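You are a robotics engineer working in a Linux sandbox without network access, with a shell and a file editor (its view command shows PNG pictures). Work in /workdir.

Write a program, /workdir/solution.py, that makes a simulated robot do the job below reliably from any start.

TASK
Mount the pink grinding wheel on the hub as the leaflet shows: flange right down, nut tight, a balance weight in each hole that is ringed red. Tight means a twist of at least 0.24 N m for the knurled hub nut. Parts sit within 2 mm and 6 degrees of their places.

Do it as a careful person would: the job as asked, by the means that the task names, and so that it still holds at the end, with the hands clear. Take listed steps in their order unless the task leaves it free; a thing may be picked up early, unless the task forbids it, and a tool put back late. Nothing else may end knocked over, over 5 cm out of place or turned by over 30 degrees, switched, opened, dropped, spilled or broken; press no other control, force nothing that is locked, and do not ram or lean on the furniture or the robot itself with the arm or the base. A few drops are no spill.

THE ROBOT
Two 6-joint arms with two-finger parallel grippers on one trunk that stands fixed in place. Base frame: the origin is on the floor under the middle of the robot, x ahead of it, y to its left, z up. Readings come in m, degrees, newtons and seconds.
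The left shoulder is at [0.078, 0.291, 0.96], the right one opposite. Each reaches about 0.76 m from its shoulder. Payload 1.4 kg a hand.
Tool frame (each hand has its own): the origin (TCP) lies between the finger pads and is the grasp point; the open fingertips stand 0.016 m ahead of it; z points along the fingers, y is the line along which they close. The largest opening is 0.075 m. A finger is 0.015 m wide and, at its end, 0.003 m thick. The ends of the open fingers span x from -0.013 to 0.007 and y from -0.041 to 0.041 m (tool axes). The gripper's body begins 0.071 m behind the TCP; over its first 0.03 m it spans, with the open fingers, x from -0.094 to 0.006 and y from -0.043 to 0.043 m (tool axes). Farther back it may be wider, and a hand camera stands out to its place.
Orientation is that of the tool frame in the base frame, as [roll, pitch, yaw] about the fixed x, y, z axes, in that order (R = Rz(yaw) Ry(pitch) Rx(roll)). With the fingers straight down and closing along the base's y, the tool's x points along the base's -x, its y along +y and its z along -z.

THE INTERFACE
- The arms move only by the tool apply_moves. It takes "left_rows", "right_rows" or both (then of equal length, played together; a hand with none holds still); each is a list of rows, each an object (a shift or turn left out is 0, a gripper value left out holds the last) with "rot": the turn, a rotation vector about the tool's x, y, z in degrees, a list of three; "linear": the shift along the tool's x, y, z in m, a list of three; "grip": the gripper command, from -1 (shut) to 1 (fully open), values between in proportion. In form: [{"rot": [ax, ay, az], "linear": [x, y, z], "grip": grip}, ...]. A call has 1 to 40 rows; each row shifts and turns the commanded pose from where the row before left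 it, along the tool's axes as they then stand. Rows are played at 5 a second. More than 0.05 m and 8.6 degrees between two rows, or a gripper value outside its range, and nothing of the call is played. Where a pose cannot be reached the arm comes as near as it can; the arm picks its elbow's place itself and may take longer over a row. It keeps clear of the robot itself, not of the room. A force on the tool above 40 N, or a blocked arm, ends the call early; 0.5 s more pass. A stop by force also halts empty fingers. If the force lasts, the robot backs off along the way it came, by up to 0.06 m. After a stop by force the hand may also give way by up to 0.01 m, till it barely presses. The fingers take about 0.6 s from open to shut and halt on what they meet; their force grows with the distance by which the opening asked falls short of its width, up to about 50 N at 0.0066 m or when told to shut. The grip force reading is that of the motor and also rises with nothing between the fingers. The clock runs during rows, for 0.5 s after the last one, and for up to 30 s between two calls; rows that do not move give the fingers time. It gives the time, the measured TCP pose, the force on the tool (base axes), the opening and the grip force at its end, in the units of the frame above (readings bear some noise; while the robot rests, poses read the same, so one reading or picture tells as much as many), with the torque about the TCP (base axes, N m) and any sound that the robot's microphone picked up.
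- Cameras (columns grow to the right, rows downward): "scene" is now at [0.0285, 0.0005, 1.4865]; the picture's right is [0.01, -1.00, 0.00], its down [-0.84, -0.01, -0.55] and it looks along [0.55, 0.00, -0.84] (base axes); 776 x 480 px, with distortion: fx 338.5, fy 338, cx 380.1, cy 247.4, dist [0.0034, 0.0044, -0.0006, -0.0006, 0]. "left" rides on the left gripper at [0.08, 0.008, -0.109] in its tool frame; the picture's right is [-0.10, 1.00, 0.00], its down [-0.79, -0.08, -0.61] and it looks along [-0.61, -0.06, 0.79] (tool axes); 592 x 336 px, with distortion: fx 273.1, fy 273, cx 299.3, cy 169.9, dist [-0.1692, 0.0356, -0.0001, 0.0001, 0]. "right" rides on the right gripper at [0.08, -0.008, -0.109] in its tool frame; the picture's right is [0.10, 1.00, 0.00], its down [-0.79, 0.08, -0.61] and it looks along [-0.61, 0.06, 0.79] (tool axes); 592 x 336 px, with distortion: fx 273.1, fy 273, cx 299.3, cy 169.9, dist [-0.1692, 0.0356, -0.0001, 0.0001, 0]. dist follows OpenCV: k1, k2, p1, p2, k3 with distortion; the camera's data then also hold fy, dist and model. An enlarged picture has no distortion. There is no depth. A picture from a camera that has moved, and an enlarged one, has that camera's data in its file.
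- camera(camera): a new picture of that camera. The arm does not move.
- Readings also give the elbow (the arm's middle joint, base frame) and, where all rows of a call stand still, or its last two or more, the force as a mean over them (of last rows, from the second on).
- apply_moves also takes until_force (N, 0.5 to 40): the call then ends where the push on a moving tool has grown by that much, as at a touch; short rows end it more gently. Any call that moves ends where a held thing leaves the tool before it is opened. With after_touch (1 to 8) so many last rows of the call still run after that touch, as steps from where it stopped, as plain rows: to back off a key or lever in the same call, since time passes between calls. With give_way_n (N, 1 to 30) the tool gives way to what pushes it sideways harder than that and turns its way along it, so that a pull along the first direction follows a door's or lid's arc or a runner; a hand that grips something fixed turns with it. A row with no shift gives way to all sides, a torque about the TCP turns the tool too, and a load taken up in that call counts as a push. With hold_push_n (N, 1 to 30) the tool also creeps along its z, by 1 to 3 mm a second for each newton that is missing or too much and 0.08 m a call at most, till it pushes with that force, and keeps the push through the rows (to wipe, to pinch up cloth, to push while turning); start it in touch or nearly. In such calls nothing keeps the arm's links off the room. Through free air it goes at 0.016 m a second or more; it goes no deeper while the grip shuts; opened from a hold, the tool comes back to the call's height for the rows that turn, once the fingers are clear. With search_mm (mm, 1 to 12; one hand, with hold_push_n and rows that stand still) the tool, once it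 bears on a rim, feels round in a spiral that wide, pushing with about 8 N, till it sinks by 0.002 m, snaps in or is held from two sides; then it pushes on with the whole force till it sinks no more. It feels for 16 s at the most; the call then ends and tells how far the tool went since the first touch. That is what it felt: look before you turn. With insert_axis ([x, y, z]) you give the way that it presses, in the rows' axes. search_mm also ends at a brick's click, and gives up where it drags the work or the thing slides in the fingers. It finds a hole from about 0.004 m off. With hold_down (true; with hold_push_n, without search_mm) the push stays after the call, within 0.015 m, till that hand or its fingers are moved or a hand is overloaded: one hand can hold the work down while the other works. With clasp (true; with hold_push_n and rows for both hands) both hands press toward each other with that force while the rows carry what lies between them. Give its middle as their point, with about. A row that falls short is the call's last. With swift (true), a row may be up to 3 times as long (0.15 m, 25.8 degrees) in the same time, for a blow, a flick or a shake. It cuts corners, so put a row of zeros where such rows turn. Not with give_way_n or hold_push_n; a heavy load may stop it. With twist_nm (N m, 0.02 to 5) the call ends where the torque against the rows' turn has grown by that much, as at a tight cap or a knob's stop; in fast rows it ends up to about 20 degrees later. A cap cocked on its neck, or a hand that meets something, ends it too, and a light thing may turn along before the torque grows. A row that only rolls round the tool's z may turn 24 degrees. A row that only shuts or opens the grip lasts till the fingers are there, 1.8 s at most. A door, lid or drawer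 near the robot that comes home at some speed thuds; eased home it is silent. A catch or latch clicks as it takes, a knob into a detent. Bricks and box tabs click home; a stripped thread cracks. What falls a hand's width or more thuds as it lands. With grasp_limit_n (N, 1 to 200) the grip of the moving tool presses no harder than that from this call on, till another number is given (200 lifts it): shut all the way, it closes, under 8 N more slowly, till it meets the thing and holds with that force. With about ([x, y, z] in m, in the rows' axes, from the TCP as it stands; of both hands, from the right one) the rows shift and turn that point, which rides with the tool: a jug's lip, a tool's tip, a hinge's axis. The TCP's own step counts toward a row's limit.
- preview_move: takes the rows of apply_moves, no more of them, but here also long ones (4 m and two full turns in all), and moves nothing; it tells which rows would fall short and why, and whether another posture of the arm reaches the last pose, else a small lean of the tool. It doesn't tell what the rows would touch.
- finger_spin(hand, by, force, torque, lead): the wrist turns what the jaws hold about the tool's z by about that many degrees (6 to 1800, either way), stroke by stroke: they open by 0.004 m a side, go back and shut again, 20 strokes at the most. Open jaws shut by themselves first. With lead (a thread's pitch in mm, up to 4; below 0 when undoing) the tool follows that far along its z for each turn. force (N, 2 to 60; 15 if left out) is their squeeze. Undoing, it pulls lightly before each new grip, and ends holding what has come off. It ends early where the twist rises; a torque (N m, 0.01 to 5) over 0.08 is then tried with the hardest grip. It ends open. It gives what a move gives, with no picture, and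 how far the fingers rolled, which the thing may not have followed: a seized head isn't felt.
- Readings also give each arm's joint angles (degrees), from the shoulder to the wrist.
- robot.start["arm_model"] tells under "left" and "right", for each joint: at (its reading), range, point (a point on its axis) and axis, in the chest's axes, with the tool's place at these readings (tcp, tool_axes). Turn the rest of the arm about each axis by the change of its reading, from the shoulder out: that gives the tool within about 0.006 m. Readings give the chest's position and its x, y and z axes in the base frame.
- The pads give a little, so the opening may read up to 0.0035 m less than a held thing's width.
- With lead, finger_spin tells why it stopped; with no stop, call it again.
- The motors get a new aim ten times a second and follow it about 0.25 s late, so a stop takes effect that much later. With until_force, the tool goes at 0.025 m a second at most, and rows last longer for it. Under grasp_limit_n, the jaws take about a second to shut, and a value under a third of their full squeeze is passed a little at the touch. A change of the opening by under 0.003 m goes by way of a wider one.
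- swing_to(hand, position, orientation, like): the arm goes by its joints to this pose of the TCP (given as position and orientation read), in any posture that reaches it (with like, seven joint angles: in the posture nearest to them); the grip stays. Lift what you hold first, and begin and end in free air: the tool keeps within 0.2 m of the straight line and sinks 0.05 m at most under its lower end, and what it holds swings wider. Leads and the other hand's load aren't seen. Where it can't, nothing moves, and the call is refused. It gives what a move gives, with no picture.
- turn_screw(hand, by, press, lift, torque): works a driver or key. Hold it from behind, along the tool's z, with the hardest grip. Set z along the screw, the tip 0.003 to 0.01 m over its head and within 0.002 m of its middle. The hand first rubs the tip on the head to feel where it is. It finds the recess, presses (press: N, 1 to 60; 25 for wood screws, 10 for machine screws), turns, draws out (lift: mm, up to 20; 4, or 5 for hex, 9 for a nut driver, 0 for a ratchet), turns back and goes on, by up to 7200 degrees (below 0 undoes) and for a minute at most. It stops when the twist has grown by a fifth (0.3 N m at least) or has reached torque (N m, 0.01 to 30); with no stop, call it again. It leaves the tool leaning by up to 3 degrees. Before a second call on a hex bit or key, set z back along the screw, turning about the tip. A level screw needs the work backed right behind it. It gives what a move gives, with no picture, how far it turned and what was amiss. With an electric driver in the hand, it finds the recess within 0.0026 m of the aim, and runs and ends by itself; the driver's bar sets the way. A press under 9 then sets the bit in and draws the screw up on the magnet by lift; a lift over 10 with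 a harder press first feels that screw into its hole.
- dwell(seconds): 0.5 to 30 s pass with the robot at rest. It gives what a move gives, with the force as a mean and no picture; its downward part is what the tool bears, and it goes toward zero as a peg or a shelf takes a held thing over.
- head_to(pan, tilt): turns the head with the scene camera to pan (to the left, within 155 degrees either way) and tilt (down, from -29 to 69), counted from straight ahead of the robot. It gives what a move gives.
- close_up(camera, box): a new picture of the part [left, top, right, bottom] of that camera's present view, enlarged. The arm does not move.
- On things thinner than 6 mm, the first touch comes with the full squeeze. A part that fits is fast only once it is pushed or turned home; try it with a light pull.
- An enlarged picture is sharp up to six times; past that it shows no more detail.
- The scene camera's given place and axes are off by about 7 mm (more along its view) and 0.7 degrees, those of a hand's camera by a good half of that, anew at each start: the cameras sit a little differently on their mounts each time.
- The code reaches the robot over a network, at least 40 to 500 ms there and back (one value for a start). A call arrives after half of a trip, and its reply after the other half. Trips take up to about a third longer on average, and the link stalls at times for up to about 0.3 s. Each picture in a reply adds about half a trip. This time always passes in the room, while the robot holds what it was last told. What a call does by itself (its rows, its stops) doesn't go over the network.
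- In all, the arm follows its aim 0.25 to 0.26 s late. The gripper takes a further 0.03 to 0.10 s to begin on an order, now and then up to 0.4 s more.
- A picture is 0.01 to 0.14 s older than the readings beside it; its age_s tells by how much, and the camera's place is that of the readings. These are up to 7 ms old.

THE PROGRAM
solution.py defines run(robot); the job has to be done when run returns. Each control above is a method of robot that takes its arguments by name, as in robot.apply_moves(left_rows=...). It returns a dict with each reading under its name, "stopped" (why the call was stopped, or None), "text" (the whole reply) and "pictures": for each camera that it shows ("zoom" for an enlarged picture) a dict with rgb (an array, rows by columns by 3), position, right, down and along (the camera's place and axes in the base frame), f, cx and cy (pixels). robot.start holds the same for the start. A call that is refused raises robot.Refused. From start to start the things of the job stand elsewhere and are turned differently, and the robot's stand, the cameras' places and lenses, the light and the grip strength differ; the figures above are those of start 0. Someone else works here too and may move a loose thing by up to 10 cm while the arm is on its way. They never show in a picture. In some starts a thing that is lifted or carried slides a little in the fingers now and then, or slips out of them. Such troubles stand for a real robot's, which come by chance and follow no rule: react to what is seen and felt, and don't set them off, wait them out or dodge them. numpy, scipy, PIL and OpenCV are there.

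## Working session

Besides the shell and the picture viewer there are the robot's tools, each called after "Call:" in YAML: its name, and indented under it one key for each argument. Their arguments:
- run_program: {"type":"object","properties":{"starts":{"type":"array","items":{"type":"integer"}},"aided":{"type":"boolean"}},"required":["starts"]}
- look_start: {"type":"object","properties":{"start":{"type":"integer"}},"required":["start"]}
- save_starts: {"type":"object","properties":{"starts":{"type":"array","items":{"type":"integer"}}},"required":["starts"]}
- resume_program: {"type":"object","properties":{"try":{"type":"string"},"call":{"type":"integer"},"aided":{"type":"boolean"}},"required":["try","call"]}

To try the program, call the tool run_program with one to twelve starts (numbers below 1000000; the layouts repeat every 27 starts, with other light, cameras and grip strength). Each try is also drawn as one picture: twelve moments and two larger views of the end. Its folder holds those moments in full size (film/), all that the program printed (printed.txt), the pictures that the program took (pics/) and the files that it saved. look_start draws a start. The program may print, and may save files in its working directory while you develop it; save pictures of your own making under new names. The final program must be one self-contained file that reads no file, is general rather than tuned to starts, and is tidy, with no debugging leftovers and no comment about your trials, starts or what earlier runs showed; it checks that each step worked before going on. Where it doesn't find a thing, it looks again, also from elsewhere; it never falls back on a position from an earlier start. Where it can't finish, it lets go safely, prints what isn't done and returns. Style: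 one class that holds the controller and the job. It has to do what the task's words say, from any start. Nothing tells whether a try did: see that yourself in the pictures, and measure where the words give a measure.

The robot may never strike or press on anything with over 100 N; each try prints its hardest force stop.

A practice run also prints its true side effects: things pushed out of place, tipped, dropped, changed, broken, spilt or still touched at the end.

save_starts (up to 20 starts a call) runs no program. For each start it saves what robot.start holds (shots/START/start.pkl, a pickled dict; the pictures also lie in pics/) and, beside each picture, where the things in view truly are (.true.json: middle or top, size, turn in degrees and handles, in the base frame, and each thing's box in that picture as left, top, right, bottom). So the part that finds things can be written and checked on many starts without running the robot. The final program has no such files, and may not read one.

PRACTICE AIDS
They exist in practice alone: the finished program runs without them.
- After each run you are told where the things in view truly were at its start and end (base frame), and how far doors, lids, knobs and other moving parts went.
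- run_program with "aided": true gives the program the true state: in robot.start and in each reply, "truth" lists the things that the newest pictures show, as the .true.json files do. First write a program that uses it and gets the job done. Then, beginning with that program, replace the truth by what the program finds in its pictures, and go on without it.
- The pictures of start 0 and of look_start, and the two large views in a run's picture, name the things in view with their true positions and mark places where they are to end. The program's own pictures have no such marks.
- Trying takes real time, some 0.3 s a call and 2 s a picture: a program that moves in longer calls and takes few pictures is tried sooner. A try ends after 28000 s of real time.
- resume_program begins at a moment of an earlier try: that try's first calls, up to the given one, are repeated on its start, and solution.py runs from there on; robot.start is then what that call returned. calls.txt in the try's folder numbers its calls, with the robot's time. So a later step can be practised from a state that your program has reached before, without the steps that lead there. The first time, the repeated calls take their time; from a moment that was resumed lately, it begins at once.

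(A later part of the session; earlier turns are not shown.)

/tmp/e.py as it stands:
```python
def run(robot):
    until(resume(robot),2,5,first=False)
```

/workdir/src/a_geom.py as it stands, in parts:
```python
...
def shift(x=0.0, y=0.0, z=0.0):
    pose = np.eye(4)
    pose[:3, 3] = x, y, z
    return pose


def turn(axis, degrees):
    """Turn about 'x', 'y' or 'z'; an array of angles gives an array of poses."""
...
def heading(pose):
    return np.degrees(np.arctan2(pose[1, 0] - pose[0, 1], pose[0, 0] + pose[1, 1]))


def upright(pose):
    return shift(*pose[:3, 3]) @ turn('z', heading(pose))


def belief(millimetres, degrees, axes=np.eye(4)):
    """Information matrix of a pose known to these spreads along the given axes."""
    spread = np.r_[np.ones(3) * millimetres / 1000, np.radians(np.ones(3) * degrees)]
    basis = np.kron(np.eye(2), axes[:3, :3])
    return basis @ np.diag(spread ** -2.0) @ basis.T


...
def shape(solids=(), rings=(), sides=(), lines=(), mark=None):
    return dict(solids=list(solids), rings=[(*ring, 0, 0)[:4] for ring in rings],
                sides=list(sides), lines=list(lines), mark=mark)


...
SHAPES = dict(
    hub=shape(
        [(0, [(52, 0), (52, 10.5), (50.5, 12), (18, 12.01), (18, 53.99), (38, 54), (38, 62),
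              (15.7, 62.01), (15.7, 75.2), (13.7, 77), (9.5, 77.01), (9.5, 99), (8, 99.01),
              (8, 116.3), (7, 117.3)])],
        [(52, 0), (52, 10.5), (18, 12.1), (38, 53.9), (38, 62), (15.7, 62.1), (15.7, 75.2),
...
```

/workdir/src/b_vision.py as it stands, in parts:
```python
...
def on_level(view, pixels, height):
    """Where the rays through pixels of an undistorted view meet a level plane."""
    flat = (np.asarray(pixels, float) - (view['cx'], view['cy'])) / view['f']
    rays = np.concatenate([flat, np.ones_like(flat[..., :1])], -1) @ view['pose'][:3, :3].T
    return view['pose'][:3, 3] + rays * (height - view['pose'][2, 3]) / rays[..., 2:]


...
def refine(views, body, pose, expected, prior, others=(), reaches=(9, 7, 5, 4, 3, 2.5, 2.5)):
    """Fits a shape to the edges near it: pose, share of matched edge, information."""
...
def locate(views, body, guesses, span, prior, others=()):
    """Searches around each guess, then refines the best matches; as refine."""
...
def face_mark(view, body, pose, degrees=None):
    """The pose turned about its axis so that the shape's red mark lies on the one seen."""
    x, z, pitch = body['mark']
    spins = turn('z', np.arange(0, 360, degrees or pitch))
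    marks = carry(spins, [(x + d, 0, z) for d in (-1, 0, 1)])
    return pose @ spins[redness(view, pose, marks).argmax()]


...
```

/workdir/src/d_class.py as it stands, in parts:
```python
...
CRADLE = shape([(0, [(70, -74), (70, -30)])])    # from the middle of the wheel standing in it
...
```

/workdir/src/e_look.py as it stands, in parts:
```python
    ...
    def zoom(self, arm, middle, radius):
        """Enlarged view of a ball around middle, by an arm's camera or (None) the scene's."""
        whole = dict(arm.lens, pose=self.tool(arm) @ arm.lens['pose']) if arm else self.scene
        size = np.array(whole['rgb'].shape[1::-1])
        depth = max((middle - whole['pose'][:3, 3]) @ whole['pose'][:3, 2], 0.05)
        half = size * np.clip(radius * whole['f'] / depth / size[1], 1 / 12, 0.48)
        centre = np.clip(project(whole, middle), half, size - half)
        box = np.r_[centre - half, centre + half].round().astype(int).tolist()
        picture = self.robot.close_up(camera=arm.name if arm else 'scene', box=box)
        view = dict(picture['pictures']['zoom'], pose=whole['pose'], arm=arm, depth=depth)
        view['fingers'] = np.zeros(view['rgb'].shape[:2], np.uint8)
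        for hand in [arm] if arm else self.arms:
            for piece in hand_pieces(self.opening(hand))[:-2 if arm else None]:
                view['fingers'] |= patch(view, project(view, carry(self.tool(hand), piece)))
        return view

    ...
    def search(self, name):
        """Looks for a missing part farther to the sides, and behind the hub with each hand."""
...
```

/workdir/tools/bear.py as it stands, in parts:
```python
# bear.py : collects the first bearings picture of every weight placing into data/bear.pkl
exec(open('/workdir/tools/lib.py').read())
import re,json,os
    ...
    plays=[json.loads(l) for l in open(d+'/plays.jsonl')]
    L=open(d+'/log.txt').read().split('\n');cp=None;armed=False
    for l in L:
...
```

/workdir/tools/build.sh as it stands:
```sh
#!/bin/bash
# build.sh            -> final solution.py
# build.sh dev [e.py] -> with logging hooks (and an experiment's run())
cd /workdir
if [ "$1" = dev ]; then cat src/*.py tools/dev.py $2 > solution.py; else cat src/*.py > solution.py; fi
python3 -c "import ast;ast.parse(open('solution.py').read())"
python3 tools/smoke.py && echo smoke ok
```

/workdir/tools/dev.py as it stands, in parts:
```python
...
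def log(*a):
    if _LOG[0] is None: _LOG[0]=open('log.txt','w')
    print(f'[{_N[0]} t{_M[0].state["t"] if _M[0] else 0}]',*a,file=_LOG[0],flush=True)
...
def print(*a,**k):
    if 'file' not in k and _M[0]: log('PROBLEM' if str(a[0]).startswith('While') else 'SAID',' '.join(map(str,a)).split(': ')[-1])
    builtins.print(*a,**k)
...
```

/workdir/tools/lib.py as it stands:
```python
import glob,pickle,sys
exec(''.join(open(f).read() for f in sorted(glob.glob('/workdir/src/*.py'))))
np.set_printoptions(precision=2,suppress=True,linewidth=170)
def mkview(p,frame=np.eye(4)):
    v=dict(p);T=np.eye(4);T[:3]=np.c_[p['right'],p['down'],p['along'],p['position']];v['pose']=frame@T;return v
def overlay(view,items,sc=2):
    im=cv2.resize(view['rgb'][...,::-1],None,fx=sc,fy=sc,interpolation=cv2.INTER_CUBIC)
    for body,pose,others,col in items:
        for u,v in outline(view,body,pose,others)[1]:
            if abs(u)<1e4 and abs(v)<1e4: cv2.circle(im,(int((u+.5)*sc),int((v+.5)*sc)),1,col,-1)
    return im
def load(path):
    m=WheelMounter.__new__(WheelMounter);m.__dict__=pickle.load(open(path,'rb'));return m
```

```bash
cd /workdir && cat >> tools/lib.py <<'EOF'
import re,json
from PIL import Image
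def ld(p):
    j=json.load(open(p));j['rgb']=np.array(Image.open(p[:-4]+'png').convert('RGB'));return mkview(j)
def pics(run):
    zs=[int(l.split()[0]) for l in open(run+'/calls.txt') if l.split()[-1]=='close_up']
    fs=sorted(glob.glob(run+'/pics/*zoom.json'),key=lambda f:int(f.split('/')[-1].split('_')[0]))
    return dict(zip(zs[::-1],fs[::-1]))
EOF
cat > /tmp/w2.py <<'EOF'
exec(open('tools/lib.py').read())
W=SHAPES['wheel'];part=int(sys.argv[1]);files=[]
for r in sorted(glob.glob('runs/081_*')+glob.glob('runs/07[01267]_*')):
    try: L=open(r+'/log.txt').read()
    except OSError: continue
    m=re.search(r'\[(\d+) .*fit wheel q 0\.[6-9]\d .*tilt (8[7-9]|9[0-3])',L)
    zs=[int(l.split()[0]) for l in open(r+'/calls.txt') if l.split()[-1]=='close_up']
    fs=sorted(glob.glob(r+'/pics/0[0-3]?_zoom.json'))
    if m and fs: files.append(fs[zs.index(int(m[1]))])
for f in files[part::2]:
    v=ld(f);h,w=v['rgb'].shape[:2];spot=on_level(v,(w/2,h/2),.742+.074);o=[(CRADLE,shift(*spot))];pr=belief(30,(1.5,1.5,30))
    G=lambda A:[shift(*spot)@turn('z',a)@turn('y',90) for a in A]
    pose,q,_=locate([v],W,G(range(0,180,4)),.05,pr,o);a0=np.degrees(np.arctan2(pose[1,2],pose[0,2]))
    out=[]
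    for step in(12,4):
        out.append([locate([v],W,G(a0+ph*step+np.arange(-2,2)*step),.05,pr,o)[1] for ph in(.3,.5,.7)])
    print(f[5:17],'%.2f %.0f'%(q,a0),*np.array(out),flush=True)
EOF
(python /tmp/w2.py 0 > /tmp/o0 & python /tmp/w2.py 1 > /tmp/o1; wait); cat /tmp/o0 /tmp/o1 | wc -l;  cat /tmp/o0 /tmp/o1 | grep "0\.[0-7]"
```

```text
68
071_start131 0.78 18 [0.77 0.78 0.78] [0.77 0.78 0.77]
072_start148 0.88 153 [0.88 0.3  0.43] [0.88 0.88 0.88]
076_start23/ 0.79 16 [0.78 0.78 0.78] [0.78 0.78 0.78]
077_start24/ 0.90 142 [0.9  0.39 0.9 ] [0.9 0.9 0.9]
070_start123 0.78 40 [0.78 0.77 0.78] [0.78 0.77 0.78]
071_start132 0.90 142 [0.9  0.37 0.48] [0.9 0.9 0.9]
071_start136 0.89 147 [0.89 0.35 0.9 ] [0.89 0.89 0.89]
077_start13/ 0.85 153 [0.85 0.37 0.85] [0.85 0.85 0.85]
077_start22/ 0.78 19 [0.77 0.77 0.77] [0.77 0.77 0.77]
081_start163 0.90 147 [0.9  0.32 0.89] [0.9 0.9 0.9]
```

```bash
cd /workdir && cat > /tmp/f2.py <<'EOF'
exec(open('tools/lib.py').read())
F=SHAPES['flange'];part=int(sys.argv[1]);files=[]
for r in sorted(glob.glob('runs/081_*')+glob.glob('runs/07[01267]_*')):
    try: L=open(r+'/log.txt').read()
    except OSError: continue
    m=re.search(r'\[(\d+) .*fit flange q 0\.[6-9]\d ',L)
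    zs=[int(l.split()[0]) for l in open(r+'/calls.txt') if l.split()[-1]=='close_up']
    fs=sorted(glob.glob(r+'/pics/0[0-3]?_zoom.json'))
    if m and fs: files.append(fs[zs.index(int(m[1]))])
for f in files[part::2]:
    v=ld(f);h,w=v['rgb'].shape[:2];spot=on_level(v,(w/2,h/2),.742+.01)-(0,0,.01);pr=belief(30,(1.5,1.5,30));out=[]
    for ph in(-6,-3,0,3):
        pose,q,_=locate([v],F,shift(*spot)@turn('z',ph+np.arange(4)*12),.04,pr)
        pose=face_mark(v,F,pose);pose,q,_=refine([v],F,pose,upright(pose),pr);out.append((q,heading(pose)))
    out=np.array(out);print(f[5:17],'%.2f %.1f'%(out[:,0].min(),np.ptp(out[:,1])),*out.T,flush=True)
EOF
(python /tmp/f2.py 0 > /tmp/o0 & python /tmp/f2.py 1 > /tmp/o1; wait); cat /tmp/o0 /tmp/o1 | sort -k2 -n | head -4; cat /tmp/o0 /tmp/o1 | sort -k3 -n | tail -3; awk 'length>100' src/*; tools/build.sh dev; rm -rf runs/06[0-9]_*/pics runs/07[0-5]_*/pics
```

```text
072_start138 0.76 0.0 [0.76 0.76 0.76 0.77] [150.26 150.24 150.26 150.25]
070_start123 0.77 0.0 [0.77 0.77 0.78 0.78] [-155.61 -155.61 -155.6  -155.62]
071_start130 0.77 0.0 [0.77 0.77 0.78 0.77] [-174.95 -174.94 -174.95 -174.94]
072_start139 0.77 0.0 [0.78 0.78 0.77 0.78] [-110.48 -110.47 -110.5  -110.48]
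081_start172 0.84 0.0 [0.85 0.85 0.85 0.84] [31.55 31.55 31.55 31.55]
081_start173 0.80 0.0 [0.8 0.8 0.8 0.8] [137.33 137.36 137.37 137.34]
081_start162 0.81 0.1 [0.82 0.82 0.81 0.82] [-19.33 -19.35 -19.29 -19.36]
smoke ok
```

Call:
run_program:
  starts: [174,175,176,177,178,179,180,181,182,183,184,185]

```text
start 174: the program ran to its end; ended at 803 s after 486 calls; force stops 0; side effects: none; picture: runs/082_start174/film.png
truly, at the start (base frame, m): pink grinding wheel middle [0.561, 0.197, 0.814], turned -106.0 degrees; wheel flange middle [0.542, -0.151, 0.751], turned 163.0 degrees; balance weight middle [0.336, -0.059, 0.751], turned 176.0 degrees; balance weight middle [0.42, -0.224, 0.751], turned 115.0 degrees; knurled hub nut middle [0.329, -0.037, 0.748], turned -75.0 degrees; small beech block middle [0.442, -0.16, 0.751], turned -90.0 degrees; wheel cradle middle [0.561, 0.197, 0.762], turned -106.0 degrees
truly, at the end (base frame, m): pink grinding wheel middle [0.502, 0.05, 0.81], turned -156.0 degrees; wheel flange middle [0.502, 0.05, 0.829], turned -90.0 degrees; balance weight middle [0.502, 0.081, 0.832], turned 145.0 degrees; balance weight middle [0.524, 0.028, 0.832], turned 121.0 degrees; knurled hub nut middle [0.502, 0.05, 0.848], turned -74.0 degrees
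The nut took a twist of 0.43 N m.
Done: wheel, flange, nut and both weights are mounted.

start 175: the program ran to its end; ended at 750 s after 480 calls; force stops 0; side effects: none; picture: runs/082_start175/film.png
truly, at the start (base frame, m): pink grinding wheel middle [0.416, 0.332, 0.814], turned -117.0 degrees; wheel flange middle [0.554, -0.006, 0.751], turned -45.0 degrees; balance weight middle [0.299, 0.0, 0.751], turned 98.0 degrees; balance weight middle [0.327, -0.109, 0.751], turned -15.0 degrees; knurled hub nut middle [0.302, 0.065, 0.748], turned -109.0 degrees; small beech block middle [0.392, -0.06, 0.751], turned -90.0 degrees; wheel cradle middle [0.416, 0.332, 0.762], turned -117.0 degrees
truly, at the end (base frame, m): pink grinding wheel middle [0.452, 0.15, 0.81], turned 130.0 degrees; wheel flange middle [0.452, 0.15, 0.829], turned -90.0 degrees; balance weight middle [0.474, 0.128, 0.832], turned 75.0 degrees; balance weight middle [0.452, 0.18, 0.832], turned -46.0 degrees; knurled hub nut middle [0.452, 0.15, 0.848], turned -177.0 degrees; wheel cradle middle [0.416, 0.332, 0.762], turned -117.0 degrees
The nut took a twist of 0.40 N m.
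Done: wheel, flange, nut and both weights are mounted.

start 176: the program ran to its end; ended at 858 s after 643 calls; force stops 0; side effects: none; picture: runs/082_start176/film.png
truly, at the start (base frame, m): pink grinding wheel middle [0.381, 0.17, 0.814], turned -108.0 degrees; wheel flange middle [0.627, -0.083, 0.751], turned -137.0 degrees; balance weight middle [0.367, -0.113, 0.751], turned -31.0 degrees; balance weight middle [0.373, -0.233, 0.751], turned -139.0 degrees; knurled hub nut middle [0.411, -0.061, 0.748], turned -4.0 degrees; wheel cradle middle [0.381, 0.17, 0.762], turned -108.0 degrees; small beech block middle [0.442, -0.21, 0.751], turned -90.0 degrees
truly, at the end (base frame, m): pink grinding wheel middle [0.502, 0.0, 0.81], turned 124.0 degrees; wheel flange middle [0.502, 0.0, 0.829], turned -90.0 degrees; balance weight middle [0.502, 0.031, 0.832], turned -60.0 degrees; balance weight middle [0.524, -0.021, 0.832], turned -25.0 degrees; knurled hub nut middle [0.502, 0.0, 0.848], turned 3.0 degrees
The nut took a twist of 0.56 N m.
Done: wheel, flange, nut and both weights are mounted.

start 177: the program ran to its end; ended at 951 s after 629 calls; force stops 0; side effects: none; picture: runs/082_start177/film.png
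truly, at the start (base frame, m): pink grinding wheel middle [0.391, 0.361, 0.814], turned -50.0 degrees; wheel flange middle [0.575, 0.124, 0.751], turned -65.0 degrees; balance weight middle [0.36, 0.053, 0.751], turned -95.0 degrees; balance weight middle [0.45, -0.079, 0.751], turned -148.0 degrees; knurled hub nut middle [0.359, 0.102, 0.748], turned -161.0 degrees; small beech block middle [0.392, -0.06, 0.751], turned -90.0 degrees; wheel cradle middle [0.391, 0.361, 0.762], turned -50.0 degrees
truly, at the end (base frame, m): pink grinding wheel middle [0.452, 0.15, 0.81], turned -71.0 degrees; wheel flange middle [0.452, 0.15, 0.829], turned -90.0 degrees; balance weight middle [0.474, 0.128, 0.832], turned -132.0 degrees; balance weight middle [0.452, 0.18, 0.832], turned 160.0 degrees; knurled hub nut middle [0.452, 0.15, 0.848], turned 168.0 degrees; wheel cradle middle [0.391, 0.362, 0.762], turned -50.0 degrees
The nut took a twist of 0.61 N m.
Done: wheel, flange, nut and both weights are mounted.

start 178: the program ran to its end; ended at 832 s after 529 calls; force stops 0; side effects: none; picture: runs/082_start178/film.png
truly, at the start (base frame, m): pink grinding wheel middle [0.409, 0.233, 0.814], turned -56.0 degrees; wheel flange middle [0.56, -0.164, 0.751], turned -30.0 degrees; balance weight middle [0.386, -0.127, 0.751], turned -74.0 degrees; balance weight middle [0.417, -0.224, 0.751], turned 64.0 degrees; knurled hub nut middle [0.39, -0.004, 0.748], turned 168.0 degrees; small beech block middle [0.442, -0.16, 0.751], turned -90.0 degrees; wheel cradle middle [0.409, 0.233, 0.762], turned -56.0 degrees
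truly, at the end (base frame, m): pink grinding wheel middle [0.502, 0.05, 0.81], turned -70.0 degrees; wheel flange middle [0.502, 0.05, 0.829], turned -90.0 degrees; balance weight middle [0.524, 0.029, 0.832], turned 130.0 degrees; balance weight middle [0.502, 0.08, 0.832], turned 56.0 degrees; knurled hub nut middle [0.502, 0.05, 0.848], turned 168.0 degrees
The nut took a twist of 0.41 N m.
While mounting the first weight: the first weight is not where it was.
Done: wheel, flange, nut and both weights are mounted.

start 179: the program ran to its end; ended at 764 s after 503 calls; force stops 0; side effects: none; picture: runs/082_start179/film.png
truly, at the start (base frame, m): pink grinding wheel middle [0.568, 0.292, 0.814], turned -99.0 degrees; wheel flange middle [0.611, 0.071, 0.751], turned 52.0 degrees; balance weight middle [0.36, -0.04, 0.751], turned 88.0 degrees; balance weight middle [0.392, -0.061, 0.751], turned -75.0 degrees; knurled hub nut middle [0.501, -0.038, 0.748], turned -153.0 degrees; small beech block middle [0.442, -0.06, 0.751], turned -90.0 degrees; wheel cradle middle [0.568, 0.292, 0.762], turned -99.0 degrees
truly, at the end (base frame, m): pink grinding wheel middle [0.502, 0.15, 0.81], turned -87.0 degrees; wheel flange middle [0.502, 0.15, 0.829], turned -90.0 degrees; balance weight middle [0.524, 0.129, 0.832], turned 126.0 degrees; balance weight middle [0.502, 0.181, 0.832], turned -158.0 degrees; knurled hub nut middle [0.502, 0.15, 0.848], turned -159.0 degrees
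The nut took a twist of 0.46 N m.
Done: wheel, flange, nut and both weights are mounted.

start 180: the program ran to its end; ended at 938 s after 542 calls; force stops 0; side effects: none; picture: runs/082_start180/film.png
truly, at the start (base frame, m): pink grinding wheel middle [0.524, 0.221, 0.814], turned -59.0 degrees; wheel flange middle [0.61, -0.131, 0.751], turned -90.0 degrees; balance weight middle [0.421, -0.092, 0.751], turned -9.0 degrees; balance weight middle [0.398, -0.206, 0.751], turned -166.0 degrees; knurled hub nut middle [0.401, -0.013, 0.748], turned 166.0 degrees; wheel cradle middle [0.524, 0.221, 0.762], turned -59.0 degrees; small beech block middle [0.442, -0.16, 0.751], turned -90.0 degrees
truly, at the end (base frame, m): pink grinding wheel middle [0.502, 0.05, 0.81], turned -58.0 degrees; wheel flange middle [0.502, 0.05, 0.829], turned -89.0 degrees; balance weight middle [0.501, 0.081, 0.832], turned -30.0 degrees; balance weight middle [0.524, 0.029, 0.832], turned -120.0 degrees; knurled hub nut middle [0.502, 0.05, 0.848], turned -179.0 degrees
The nut took a twist of 0.91 N m.
Done: wheel, flange, nut and both weights are mounted.

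start 181: the program ran to its end; ended at 969 s after 839 calls; force stops 0; side effects: none; picture: runs/082_start181/film.png
truly, at the start (base frame, m): pink grinding wheel middle [0.52, 0.285, 0.814], turned -95.0 degrees; wheel flange middle [0.539, 0.006, 0.751], turned -152.0 degrees; balance weight middle [0.32, -0.058, 0.751], turned 33.0 degrees; balance weight middle [0.44, -0.074, 0.751], turned 21.0 degrees; knurled hub nut middle [0.291, 0.145, 0.748], turned 133.0 degrees; small beech block middle [0.392, -0.06, 0.751], turned -90.0 degrees; wheel cradle middle [0.52, 0.285, 0.762], turned -95.0 degrees
truly, at the end (base frame, m): pink grinding wheel middle [0.452, 0.15, 0.81], turned -81.0 degrees; wheel flange middle [0.452, 0.15, 0.829], turned -90.0 degrees; balance weight middle [0.474, 0.128, 0.832], turned 69.0 degrees; balance weight middle [0.452, 0.181, 0.832], turned -47.0 degrees; knurled hub nut middle [0.452, 0.15, 0.848], turned 114.0 degrees
While mounting the wheel: the left arm was out of reach.
The nut took a twist of 0.40 N m.
Done: wheel, flange, nut and both weights are mounted.

start 182: the program ran to its end; ended at 873 s after 570 calls; force stops 0; side effects: none; picture: runs/082_start182/film.png
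truly, at the start (base frame, m): pink grinding wheel middle [0.405, 0.193, 0.814], turned -98.0 degrees; wheel flange middle [0.537, -0.095, 0.751], turned 130.0 degrees; balance weight middle [0.442, -0.084, 0.751], turned 130.0 degrees; balance weight middle [0.343, -0.153, 0.751], turned 61.0 degrees; knurled hub nut middle [0.37, 0.028, 0.748], turned 177.0 degrees; small beech block middle [0.442, -0.16, 0.751], turned -90.0 degrees; wheel cradle middle [0.405, 0.193, 0.762], turned -98.0 degrees
truly, at the end (base frame, m): pink grinding wheel middle [0.502, 0.05, 0.81], turned -79.0 degrees; wheel flange middle [0.502, 0.05, 0.829], turned -90.0 degrees; balance weight middle [0.502, 0.081, 0.832], turned 108.0 degrees; balance weight middle [0.524, 0.028, 0.832], turned 70.0 degrees; knurled hub nut middle [0.502, 0.05, 0.848], turned 11.0 degrees
While mounting the flange: the flange is not where it was.
While mounting the flange: the flange slipped out of the fingers.
The nut took a twist of 0.80 N m.
Done: wheel, flange, nut and both weights are mounted.

start 183: the program ran to its end; ended at 921 s after 752 calls; force stops 0; side effects: none; picture: runs/082_start183/film.png
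truly, at the start (base frame, m): pink grinding wheel middle [0.461, 0.319, 0.814], turned -98.0 degrees; wheel flange middle [0.63, 0.003, 0.751], turned 175.0 degrees; balance weight middle [0.471, -0.022, 0.766], turned -85.0 degrees; balance weight middle [0.533, -0.187, 0.751], turned -96.0 degrees; knurled hub nut middle [0.407, -0.018, 0.748], turned -31.0 degrees; small beech block middle [0.473, -0.044, 0.751], turned -85.0 degrees; wheel cradle middle [0.461, 0.319, 0.762], turned -98.0 degrees
truly, at the end (base frame, m): pink grinding wheel middle [0.502, 0.1, 0.81], turned 107.0 degrees; wheel flange middle [0.502, 0.1, 0.829], turned -89.0 degrees; balance weight middle [0.502, 0.131, 0.832], turned -134.0 degrees; balance weight middle [0.524, 0.079, 0.832], turned -49.0 degrees; knurled hub nut middle [0.502, 0.1, 0.848], turned -1.0 degrees; wheel cradle middle [0.461, 0.319, 0.762], turned -98.0 degrees
While mounting the flange: the flange is not where it was.
The nut took a twist of 0.58 N m.
Done: wheel, flange, nut and both weights are mounted.

start 184: the program ran to its end; ended at 798 s after 527 calls; force stops 0; side effects: none; picture: runs/082_start184/film.png
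truly, at the start (base frame, m): pink grinding wheel middle [0.526, 0.368, 0.814], turned -71.0 degrees; wheel flange middle [0.561, 0.007, 0.751], turned -85.0 degrees; balance weight middle [0.354, -0.057, 0.751], turned 1.0 degrees; balance weight middle [0.354, -0.091, 0.751], turned -35.0 degrees; knurled hub nut middle [0.375, 0.169, 0.748], turned 138.0 degrees; small beech block middle [0.442, -0.06, 0.751], turned -90.0 degrees; wheel cradle middle [0.526, 0.368, 0.762], turned -71.0 degrees
truly, at the end (base frame, m): pink grinding wheel middle [0.502, 0.15, 0.81], turned 94.0 degrees; wheel flange middle [0.502, 0.15, 0.829], turned -90.0 degrees; balance weight middle [0.524, 0.128, 0.832], turned 45.0 degrees; balance weight middle [0.502, 0.18, 0.832], turned -68.0 degrees; knurled hub nut middle [0.502, 0.15, 0.848], turned 121.0 degrees
The nut took a twist of 0.82 N m.
Done: wheel, flange, nut and both weights are mounted.

start 185: the program ran to its end; ended at 730 s after 533 calls; force stops 0; side effects: none; picture: runs/082_start185/film.png
truly, at the start (base frame, m): pink grinding wheel middle [0.419, 0.337, 0.814], turned -73.0 degrees; wheel flange middle [0.574, 0.03, 0.751], turned 23.0 degrees; balance weight middle [0.347, 0.013, 0.751], turned 155.0 degrees; balance weight middle [0.448, -0.102, 0.751], turned -112.0 degrees; knurled hub nut middle [0.299, 0.194, 0.748], turned 128.0 degrees; small beech block middle [0.392, -0.06, 0.751], turned -90.0 degrees; wheel cradle middle [0.419, 0.337, 0.762], turned -73.0 degrees
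truly, at the end (base frame, m): pink grinding wheel middle [0.452, 0.15, 0.81], turned -55.0 degrees; wheel flange middle [0.452, 0.15, 0.829], turned -90.0 degrees; balance weight middle [0.474, 0.128, 0.832], turned -176.0 degrees; balance weight middle [0.452, 0.181, 0.832], turned -151.0 degrees; knurled hub nut middle [0.452, 0.15, 0.848], turned 127.0 degrees; wheel cradle middle [0.419, 0.337, 0.762], turned -73.0 degrees
While mounting the wheel: the wheel does not show in the fingers.
The nut took a twist of 0.82 N m.
Done: wheel, flange, nut and both weights are mounted.
```

```bash
cd /workdir && cp -r src backup/src_082; python tools/sm.py 082 | cut -c1-260; for s in 181 185; do echo == $s; grep -B22 -A6 PROBLEM runs/082_start$s/log.txt | grep -v "tap " | cut -c1-200; done
```

```text
== 082_start174 <wh .17 7.8 -14.1> 
  #35 wh r90 c21.7: s2 | s7 d s7 d W R <wh .85 0.1 0.1> 
  #96 fl r30 c2.5: s1 s3 | s8 d s11 d W W R <fl .72 0.3 0.7> 
  #162 nu l25 c1.4: s1 s3 | s11 d R <fl .66 0.3 0.7> <nu .75 0.1 9.9> 
  #209 screw: s8 19x ..0.12 0.34 0.37 0.46 0.53 <fl .73 0.3 0.6> <nu .75 0.1 0.8> 
  #368 fi l25 c2.1: s1 s5 | s11 d W R <fl .74 0.4 0.6> <fi .68 0.4 0.8> 
  #419 se r45 c9.4: s3 s5 | s26 d W R <fl .72 0.4 0.6> <se .81 0.0 0.5>
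== 082_start175 <wh .17 0.7 -25.3> 
  #34 wh l90 c5.6: | s11 d s11 d W R <wh .84 0.0 0.4> 
  #101 fl l35 c2.1: s1 s11 | s8 d s38 d W R <fl .74 -0.3 0.9> 
  #199 nu l15 c3.9: s1 s9 | s11 d W R <fl .64 -0.3 0.9> <nu .84 0.0 10.0> 
  #255 screw: s2 12x ..0.14 0.09 0.34 0.35 0.51 <fl .70 -0.0 1.0> <nu .79 0.0 1.0> 
  #377 fi l5 c3.9: s1 s1 | s14 d W R <fl .70 -0.1 1.0> <fi .80 -0.1 1.1> 
  #427 se l25 c2.2: s3 s3 | s17 d R <fl .70 -0.0 1.0> <se .77 0.1 0.4>
== 082_start176 <wh .25 -0.2 -23.0> 
  #35 wh l90 c4.1: | s7 d s11 d W R <wh .78 0.0 0.4> 
  #99 fl r35 c2.1: s7 s7 | s14 d d s11 d W R <fl .76 0.1 0.9> 
  #181 nu r25 c1.2: s1 s7 | s38 d R <fl .69 0.1 1.0> <nu .81 -0.1 10.1> 
  #259 screw: s8 19x ..0.12 0.1 0.15 0.34 0.69 <fl .74 0.1 0.9> <nu .79 -0.0 0.9> 
  #493 fi l25 c2.1: s3 s3 | s20 d W R <fl .75 0.2 0.9> <fi .72 0.2 0.8> 
  #553 se r45 c9.2: s1 s3 | s53 d W R <fl .74 0.2 0.8> <se .79 0.4 0.4>
== 082_start177 <wh .15 1.0 -25.3> 
  #35 wh l90 c12.2: | s51 d s85 d (#194 "left hand out of reach, approached as far as the arm can: row 9 (row 9:) W R <wh .83 -0.0 0.1> 
  #217 fl l20 c3.2: s5 s5 | s17 d s8 d W W R <fl .77 -0.4 0.6> 
  #295 nu l30 c2.0: s1 s1 | s14 d W R <fl .69 -0.4 0.6> <nu .79 -0.1 10.0> 
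  #346 screw: s2 43x ..0.08 0.15 0.34 0.43 0.71 <fl .74 -0.4 0.6> <nu .80 0.0 0.8> 
  #482 fi l0 c3.1: s3 s3 | s20 d W s20 d W R <fl .75 -0.4 0.6> <fi .72 -0.1 0.3> 
  #569 se l25 c2.0: s1 s9 | s17 d W R <fl .75 -0.3 0.6> <se .66 -0.1 0.2>
== 082_start178 <wh .16 -0.7 -21.0> 
  #35 wh l90 c2.6: s2 | s7 d s23 d W R <wh .82 -0.0 0.4> 
  #112 fl r35 c2.4: s1 s5 | s14 d s26 d W R <fl .78 0.1 1.0> 
  #198 nu l25 c3.4: s1 s3 | s8 d W R <fl .73 0.1 1.0> <nu .80 -0.1 10.1> 
  #245 screw: s2 19x ..0.1 0.34 0.31 0.37 0.49 <fl .75 0.3 0.6> <nu .80 -0.0 0.9> 
  #407 fi l25 c2.2: 
  #410 !! the first weight is not where it was. <fl .79 0.3 0.6> <fi .20 -0.3 -1.1> 
  #420 fi r45 c16.0: s1 s3 | s23 d W R <fl .75 0.3 0.6> <fi .82 0.5 0.7> 
  #482 se l40 c5.4: s1 s5 | s8 d W R <fl .76 0.3 0.6> <se .77 0.3 0.6>
== 082_start179 <wh .18 1.1 -22.4> 
  #35 wh l90 c10.8: s2 | s7 d s31 d W R <wh .83 0.1 0.8> 
  #120 fl l45 c16.3: s3 s7 |DOWN W W R <fl .23 0.1 -7.4> 
  #157 fl l20 c1.2: s1 s1 | s5 d W s11 d W W R <fl .72 -0.1 1.2> 
  #221 nu l25 c1.3: s3 s17 | s8 d W R <fl .67 -0.1 1.1> <nu .77 -0.1 10.2> 
  #284 screw: s8 15x ..0.16 0.24 0.3 0.42 0.57 <fl .73 0.1 1.2> <nu .78 -0.0 0.8> 
  #388 fi l25 c2.2: s3 s7 | s11 d W R <fl .73 0.2 1.2> <fi .77 0.2 1.2> 
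  #443 se l15 c8.2: s1 s9 | s17 d W R <fl .73 0.2 1.2> <se .80 0.1 0.8>
== 082_start180 <wh .18 -0.4 -22.8> 
  #35 wh l90 c3.5: s2 | s11 d s11 d W R <wh .85 -0.0 0.4> 
  #104 fl r35 c1.9: s3 s3 | s14 d W s11 d W R <fl .74 0.1 0.8> 
  #178 nu l20 c1.0: s3 s9 | s20 d W R <fl .71 0.1 1.0> <nu .76 0.1 9.8> 
  #245 screw: s8 38x ..0.08 0.34 0.44 0.43 1.01 <fl .75 0.2 0.3> <nu .79 0.0 0.7> 
  #436 fi l25 c2.3: s3 s7 | s17 d W R <fl .77 0.3 0.3> <fi .66 0.5 0.4> 
  #497 se r45 c8.7: s3 s1 | s8 d W R <fl .75 0.2 0.4> <se .80 0.1 0.5>
== 082_start181 <wh .24 -2.5 -16.6> 
  #35 wh l90 c9.2: s2 | s11 d (#148 "left hand out of reach, approached as far as the arm can: row 2 (row 2:) (#153 "left hand out of reach, approached as far as the arm can: row 2 (row 2:) s88 (#155 "left hand out of reach, approached as far as the arm can: r
  #431 !! the left arm was out of reach. R <wh .77 -0.3 12.0> s1 s7 W <wh .81 0.1 0.7> 
  #471 fl l25 c1.8: s1 s21 | s5 d s38 d W W R <fl .75 0.0 1.1> 
  #579 nu l20 c1.0: s1 s3 | s8 d R <fl .66 0.1 1.0> <nu .81 0.0 10.2> 
  #623 screw: s2 12x ..0.07 0.09 0.34 0.38 0.49 <fl .69 0.2 1.0> <nu .81 -0.0 0.9> 
  #739 fi l5 c3.3: s3 s9 | s5 d R <fl .72 0.2 1.1> <fi .77 0.2 0.8> 
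  #787 se l25 c2.4: s3 s5 | s14 d R <fl .73 0.2 1.0> <se .69 0.4 0.9>
== 082_start182 <wh .16 -3.7 -21.8> 
  #35 wh l90 c2.6: s1 | s11 d s11 d W R <wh .80 -0.1 0.1> 
  #103 fl r20 c11.5: s1 s1 |DOWN W W R <fl .27 0.1 -8.1> 
  #132 fl l25 c1.2: 
  #135 !! the flange is not where it was. <fl .28 0.2 -8.1> 
  #146 fl l25 c1.2: s1 s5 (#160 'stopped in row 11 (left hand): the held thing left the tool; the comman) 
  #161 !! the flange slipped out of the fingers. <fl .27 0.3 -8.2> 
  #174 fl l25 c1.2: s1 s3 | s8 d W s5 d W W R <fl .77 -0.4 1.0> 
  #237 nu l25 c2.5: s1 s3 | s5 d W R <fl .70 -0.4 1.0> <nu .81 -0.0 10.1> 
  #281 screw: s5 36x ..0.39 0.39 0.37 0.42 0.91 <fl .73 0.1 0.7> <nu .85 -0.0 0.7> 
  #455 fi l25 c2.2: s3 s5 | s20 d R <fl .75 0.1 0.6> <fi .69 0.3 0.7> 
  #514 se r45 c9.3: s3 s3 | s17 d W R <fl .74 0.1 0.5> <se .81 -0.1 0.3>
== 082_start183 <wh .16 0.6 -25.5> 
  #35 wh l90 c5.0: s1 | s7 d s27 d W R <wh .82 0.1 0.4> 
  #116 fl r40 c12.9: 
  #119 !! the flange is not where it was. <fl .30 -0.5 -7.8> 
  #130 fl r40 c9.3: s1 s3 | s23 d d s60 d d d | s20 d d s32 d d W R <fl .82 0.2 0.5> 
  #396 nu l20 c3.1: s1 s5 | s23 d R <fl .77 0.2 0.5> <nu .80 0.0 9.8> 
  #457 screw: s5 39x ..0.14 0.11 0.11 0.34 0.69 <fl .79 0.2 0.5> <nu .86 0.1 0.8> 
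  #619 fi r45 c8.9: s1 s5 | s20 d W R <fl .81 0.2 0.5> <fi .77 -0.0 0.8> 
  #679 se l25 c3.2: s1 s13 | s26 d W R <fl .79 0.3 0.5> <se .70 0.3 0.7>
== 082_start184 <wh .24 0.7 -26.0> 
  #35 wh l90 c4.9: s2 s1 | s7 d s19 d W R <wh .85 0.1 0.2> 
  #110 fl l30 c1.6: s1 s3 | s11 d W s8 d W R <fl .75 -0.3 1.0> 
  #176 nu l20 c1.8: s1 s3 | s14 d W R <fl .67 -0.3 1.1> <nu .74 0.0 10.3> 
  #229 screw: s11 41x ..0.08 0.06 0.1 0.34 0.91 <fl .70 -0.3 1.1> <nu .76 -0.1 1.0> 
  #385 fi l15 c8.2: s7 s5 | s47 d W R <fl .73 -0.3 1.1> <fi .73 -0.2 0.8> 
  #478 se l25 c2.3: s3 s5 | s8 d W R <fl .72 -0.2 1.0> <se .72 0.1 0.6>
== 082_start185 <wh .17 0.4 -25.8> 
  #35 wh l90 c12.4: s1 | s59 d 
  #152 !! the wheel does not show in the fingers. R <wh .83 0.9 7.6> s1 s5 W <wh .79 1.0 8.7> s1 s5 W <wh .77 -0.2 1.1> 
  #213 fl l35 c2.8: s1 s3 | s11 d s8 d W W R <fl .74 -0.1 0.6> 
  #279 nu l20 c1.3: s1 s5 | s8 d W R <fl .62 -0.1 0.5> <nu .82 0.1 10.2> 
  #328 screw: s5 11x ..0.07 0.08 0.07 0.34 0.91 <fl .68 -0.1 0.6> <nu .80 -0.0 0.9> 
  #435 fi l5 c3.1: s1 s7 | s11 d W R <fl .67 -0.1 0.6> <fi .78 -0.1 0.3> 
  #488 se l25 c2.6: s1 s3 | s8 d W R <fl .66 -0.0 0.6> <se .77 0.3 0.2>
== 181
[412 t332.0]   fit hub q 0.77 d [-0.9 -1.1 -0.3  0.   0.1 -0.1] at [467.  147.7 724.7] tilt 0.2
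[414 t332.0]   fit wheel q 0.62 d [-0.   0.   0.1 -0.   0.   0. ] at [467.7 148.8 849.7] tilt 173.3
[414 t332.0]   SIGHT from seat [ 0.2 -0.1 54.7] axis [6.  3.4] yaw 38.0
[416 t334.7]   fit hub q 0.77 d [ 0.8  1.  -0.3  0.1  0.   0.1] at [468.6 149.8 724.7] tilt 0.3
[418 t334.7]   fit wheel q 0.63 d [ 0.1 -0.  -0.1 -0.   0.   0. ] at [467.9 147.9 850.8] tilt 173.2
[418 t334.7]   SIGHT from seat [ 0.4 -1.  55.8] axis [5.8 3.8] yaw 45.5
[419 t336.9]   settle 80 calls, left [ 3.8  3.1  7.4  1.7 -3.8 -2.6]
[420 t339.7]     dip 0.012 got [ 0.09  2.96 -0.01 -1.51  0.11 -0.21] lead [ 0.54  1.32 -0.28  1.52  0.1   0.63]
[421 t339.7]   fit hub q 0.77 d [-0.7  1.  -0.5  0.   0.1  0. ] at [467.2 149.8 724.5] tilt 0.2
[423 t339.7]   fit wheel q 0.60 d [-0.   0.1 -0.   0.  -0.1  0. ] at [462.8 147.8 832.9] tilt 172.9
[423 t339.7]   SIGHT from seat [-4.7 -1.1 37.9] axis [7.  2.2] yaw 15.3
[425 t341.6]   fit hub q 0.77 d [-0.4 -1.6  0.7  0.  -0.1 -0.1] at [467.5 147.2 725.7] tilt 0.4
[427 t341.6]   fit wheel q 0.60 d [ 0. -0. -0.  0. -0.  0.] at [462.9 147.8 832.8] tilt 172.9
[427 t341.6]   SIGHT from seat [-4.7 -1.1 37.8] axis [7.  2.3] yaw 16.3
[428 t341.6] TEXT apply_moves ["left hand out of reach, approached as far as the arm can: row 1 (row 1: the arm would meet the robot's body; short by 0.004 m and 0.0 degrees)"]
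[428 t343.1]   STOPPED at [-52.9  44.1 146.6 -84.3 -65.6  75.9] F [0.5, -0.3, 1.6] rows 7 [[50.9, 142.7, -87.4], [50.9, 142.7, -87.4], [48.5, 143.7, -87.4]]
[429 t344.0]   RESYNC at [-52.8  44.  146.6 -84.2 -65.6  75.9] cmd [-53.   44.4 146.4 -87.5 -66.8  75.7] F [0.9, 0.7, 0.8]
[430 t344.0] TEXT apply_moves ["left hand out of reach, approached as far as the arm can: row 1 (row 1: the arm would meet the robot's body; short by 0.003 m and 0.0 degrees)"]
[430 t344.8]   STOPPED at [-53.   44.1 146.6 -84.2 -65.6  75.9] F [0.3, -0.1, 1.1] rows 10 [[50.9, 142.7, -87.4], [50.9, 142.7, -87.4], [48.5, 143.7, -87.4]]
[431 t345.6]   RESYNC at [-52.7  44.1 146.6 -84.2 -65.6  75.9] cmd [-53.1  44.4 146.4 -87.4 -66.8  75.7] F [-0.1, 0.8, 0.9]
[431 t345.6] PROBLEM the left arm was out of reach.
[431 t345.6] RELEASE ['left']
[434 t349.1]   grip (0.044,) 0.0438 1.0
[435 t351.4]     follow l 1 [-59.  38. 150. -74. -72.  67.] err [-0.08 -0.39  0.65 -1.02  0.21  0.38] bias [ 0.   0.1 -0.2  0.3 -0.1 -0.1] lag [0.6 1.9 0.8 2.  1.3 1.3]
[435 t351.4] SURVEY []
[436 t357.2]     follow l 2 [49. -5. 85. 81. -0. -1.] err [-0.8  -0.14  0.27  0.57 -0.47 -0.85] bias [ 0.2  0.1 -0.3  0.1  0.1  0.1] lag [0.8 1.9 0.9 1.9 1.4 1.1]
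[442 t360.0]   fit wheel q 0.85 d [  2.    0.3 -18.5  -1.4  13.4   0.4] at [469.5 149.2 804.2] tilt 13.2
== 185
[126 t122.8]   fit wheel q 0.42 d [ 0.8  0.1 -0.5 -0.1  0.2 -0. ] at [444.7 137.5 827.5] tilt 4.6
[128 t122.8]   fit wheel q 0.43 d [ 5.7 29.  -2.2  0.2  1.  15. ] at [444.8 137.5 827.6] tilt 4.7
[128 t122.8]   SIGHT from seat [ 2.7 -1.2 21. ] axis [2.9 2.8] yaw 176.1
[129 t126.1]     follow l 1 [-52.  50. 120. -26. -85.  38.] err [-0.02  0.54 -0.33  2.07 -0.03 -1.96] bias [ 0.  -0.2 -0.1  1.2  0.  -1. ] lag [0.5 1.4 1.  1.7 1.2 1.6]
[130 t126.1]   fit hub q 0.68 d [ 0.1  0.9  0.8  0.3 -0.2  0.4] at [441.8 138.8 737.4] tilt 0.4
[132 t126.1]   fit wheel q 0.35 d [-0.9 -0.5  0.8  0.1 -0.5  0. ] at [441.1 140.  821.3] tilt 5.1
[134 t126.1]   fit wheel q 0.37 d [ 4.2 29.  -1.1  2.   1.2 29.9] at [441.5 140.1 821. ] tilt 5.3
[134 t126.1]   SIGHT from seat [-0.5  1.5 14.4] axis [4.3 2.2] yaw 176.6
[135 t129.6]     follow l 1 [-52.  49. 118. -15. -85.  31.] err [-0.07  0.11  0.92 -0.4   0.02  0.19] bias [ 0.  -0.3 -0.4  1.3  0.  -1. ] lag [0.5 1.4 1.1 1.7 1.2 1.6]
[136 t129.6]   fit hub q 0.68 d [ 0.1 -0.2  0.7  0.2 -0.2  0.1] at [441.8 137.7 737.4] tilt 0.4
[138 t129.6]   fit wheel q 0.34 d [-0.5 -0.2  0.3  0.1 -0.2  0. ] at [439.3 142.  822.7] tilt 6.0
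[140 t129.6]   fit wheel q 0.35 d [ 4.3 29.1 -1.7  1.   0.7 15. ] at [439.7 142.  822.4] tilt 6.1
[140 t129.6]   SIGHT from seat [-2.3  3.3 15.8] axis [5.2 2.1] yaw 162.3
[141 t133.1]     follow l 1 [-52.  49. 111.   4. -84.  16.] err [-0.06  0.7  -0.95  2.16  0.46 -2.21] bias [ 0.  -0.3 -0.1  1.   0.  -0.7] lag [0.5 1.4 1.  1.7 1.2 1.6]
[142 t133.1]   fit hub q 0.66 d [-1.4  0.7  1.5 -0.2 -0.   0.1] at [440.3 138.6 738.2] tilt 0.8
[144 t133.1]   fit wheel q 0.30 d [-1.4  0.2  0.7 -0.1 -1.   0.1] at [442.  136.9 822.5] tilt 6.3
[146 t133.1]   fit wheel q 0.35 d [ 4.4 29.8 -3.2  1.8  1.2 14.8] at [444.  137.2 820.8] tilt 6.8
[146 t133.1]   SIGHT from seat [ 1.9 -1.5 14.2] axis [5.8 2.5] yaw 148.5
[147 t137.2]     follow l 1 [-52.  50. 104.  29. -83.  -2.] err [ 0.03 -1.2   1.39 -1.92  0.72  1.67] bias [ 0.   0.2 -0.5  1.4  0.  -1.1] lag [0.5 1.6 1.1 1.7 1.2 1.6]
[148 t137.2]   fit hub q 0.71 d [ 0.4  1.3  0.4  0.6 -0.2  0.2] at [442.1 139.2 737. ] tilt 0.1
[150 t137.2]   fit wheel q 0.21 d [ 0.   0.8 -0.1 -0.1 -0.1  0. ] at [440.6 140.6 831.3] tilt 8.2
[152 t137.2]   fit wheel q 0.25 d [ 3.2 31.4 -4.   4.8  4.3 44.4] at [441.4 141.5 830.5] tilt 8.3
[152 t137.2] PROBLEM the wheel does not show in the fingers.
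[152 t137.2] RELEASE ['left']
[155 t141.6]   grip (0.044,) 0.0438 0.1
[156 t145.1]     follow l 1 [-57.  57.  91.  66. -80. -33.] err [ 0.04  0.98 -0.85  1.08  0.59 -1.51] bias [-0.  -0.2  0.2 -0.3 -0.2  0.3] lag [0.5 1.3 0.9 1.5 1.  1.4]
[156 t145.1] SURVEY []
[157 t150.4]     follow l 2 [50. -5. 86. 80. -0.  1.] err [ 0.38 -0.3   0.79 -0.4  -0.48  0.66] bias [-0.1 -0.1  0.1 -0.2 -0.1  0.1] lag [0.4 1.2 1.  1.5 1.1 1.2]
[163 t153.1]   fit wheel q 0.85 d [ -2.    0.3 -17.2  -2.5 -13.1  -0.2] at [440. 139. 817.] tilt 13.2
```

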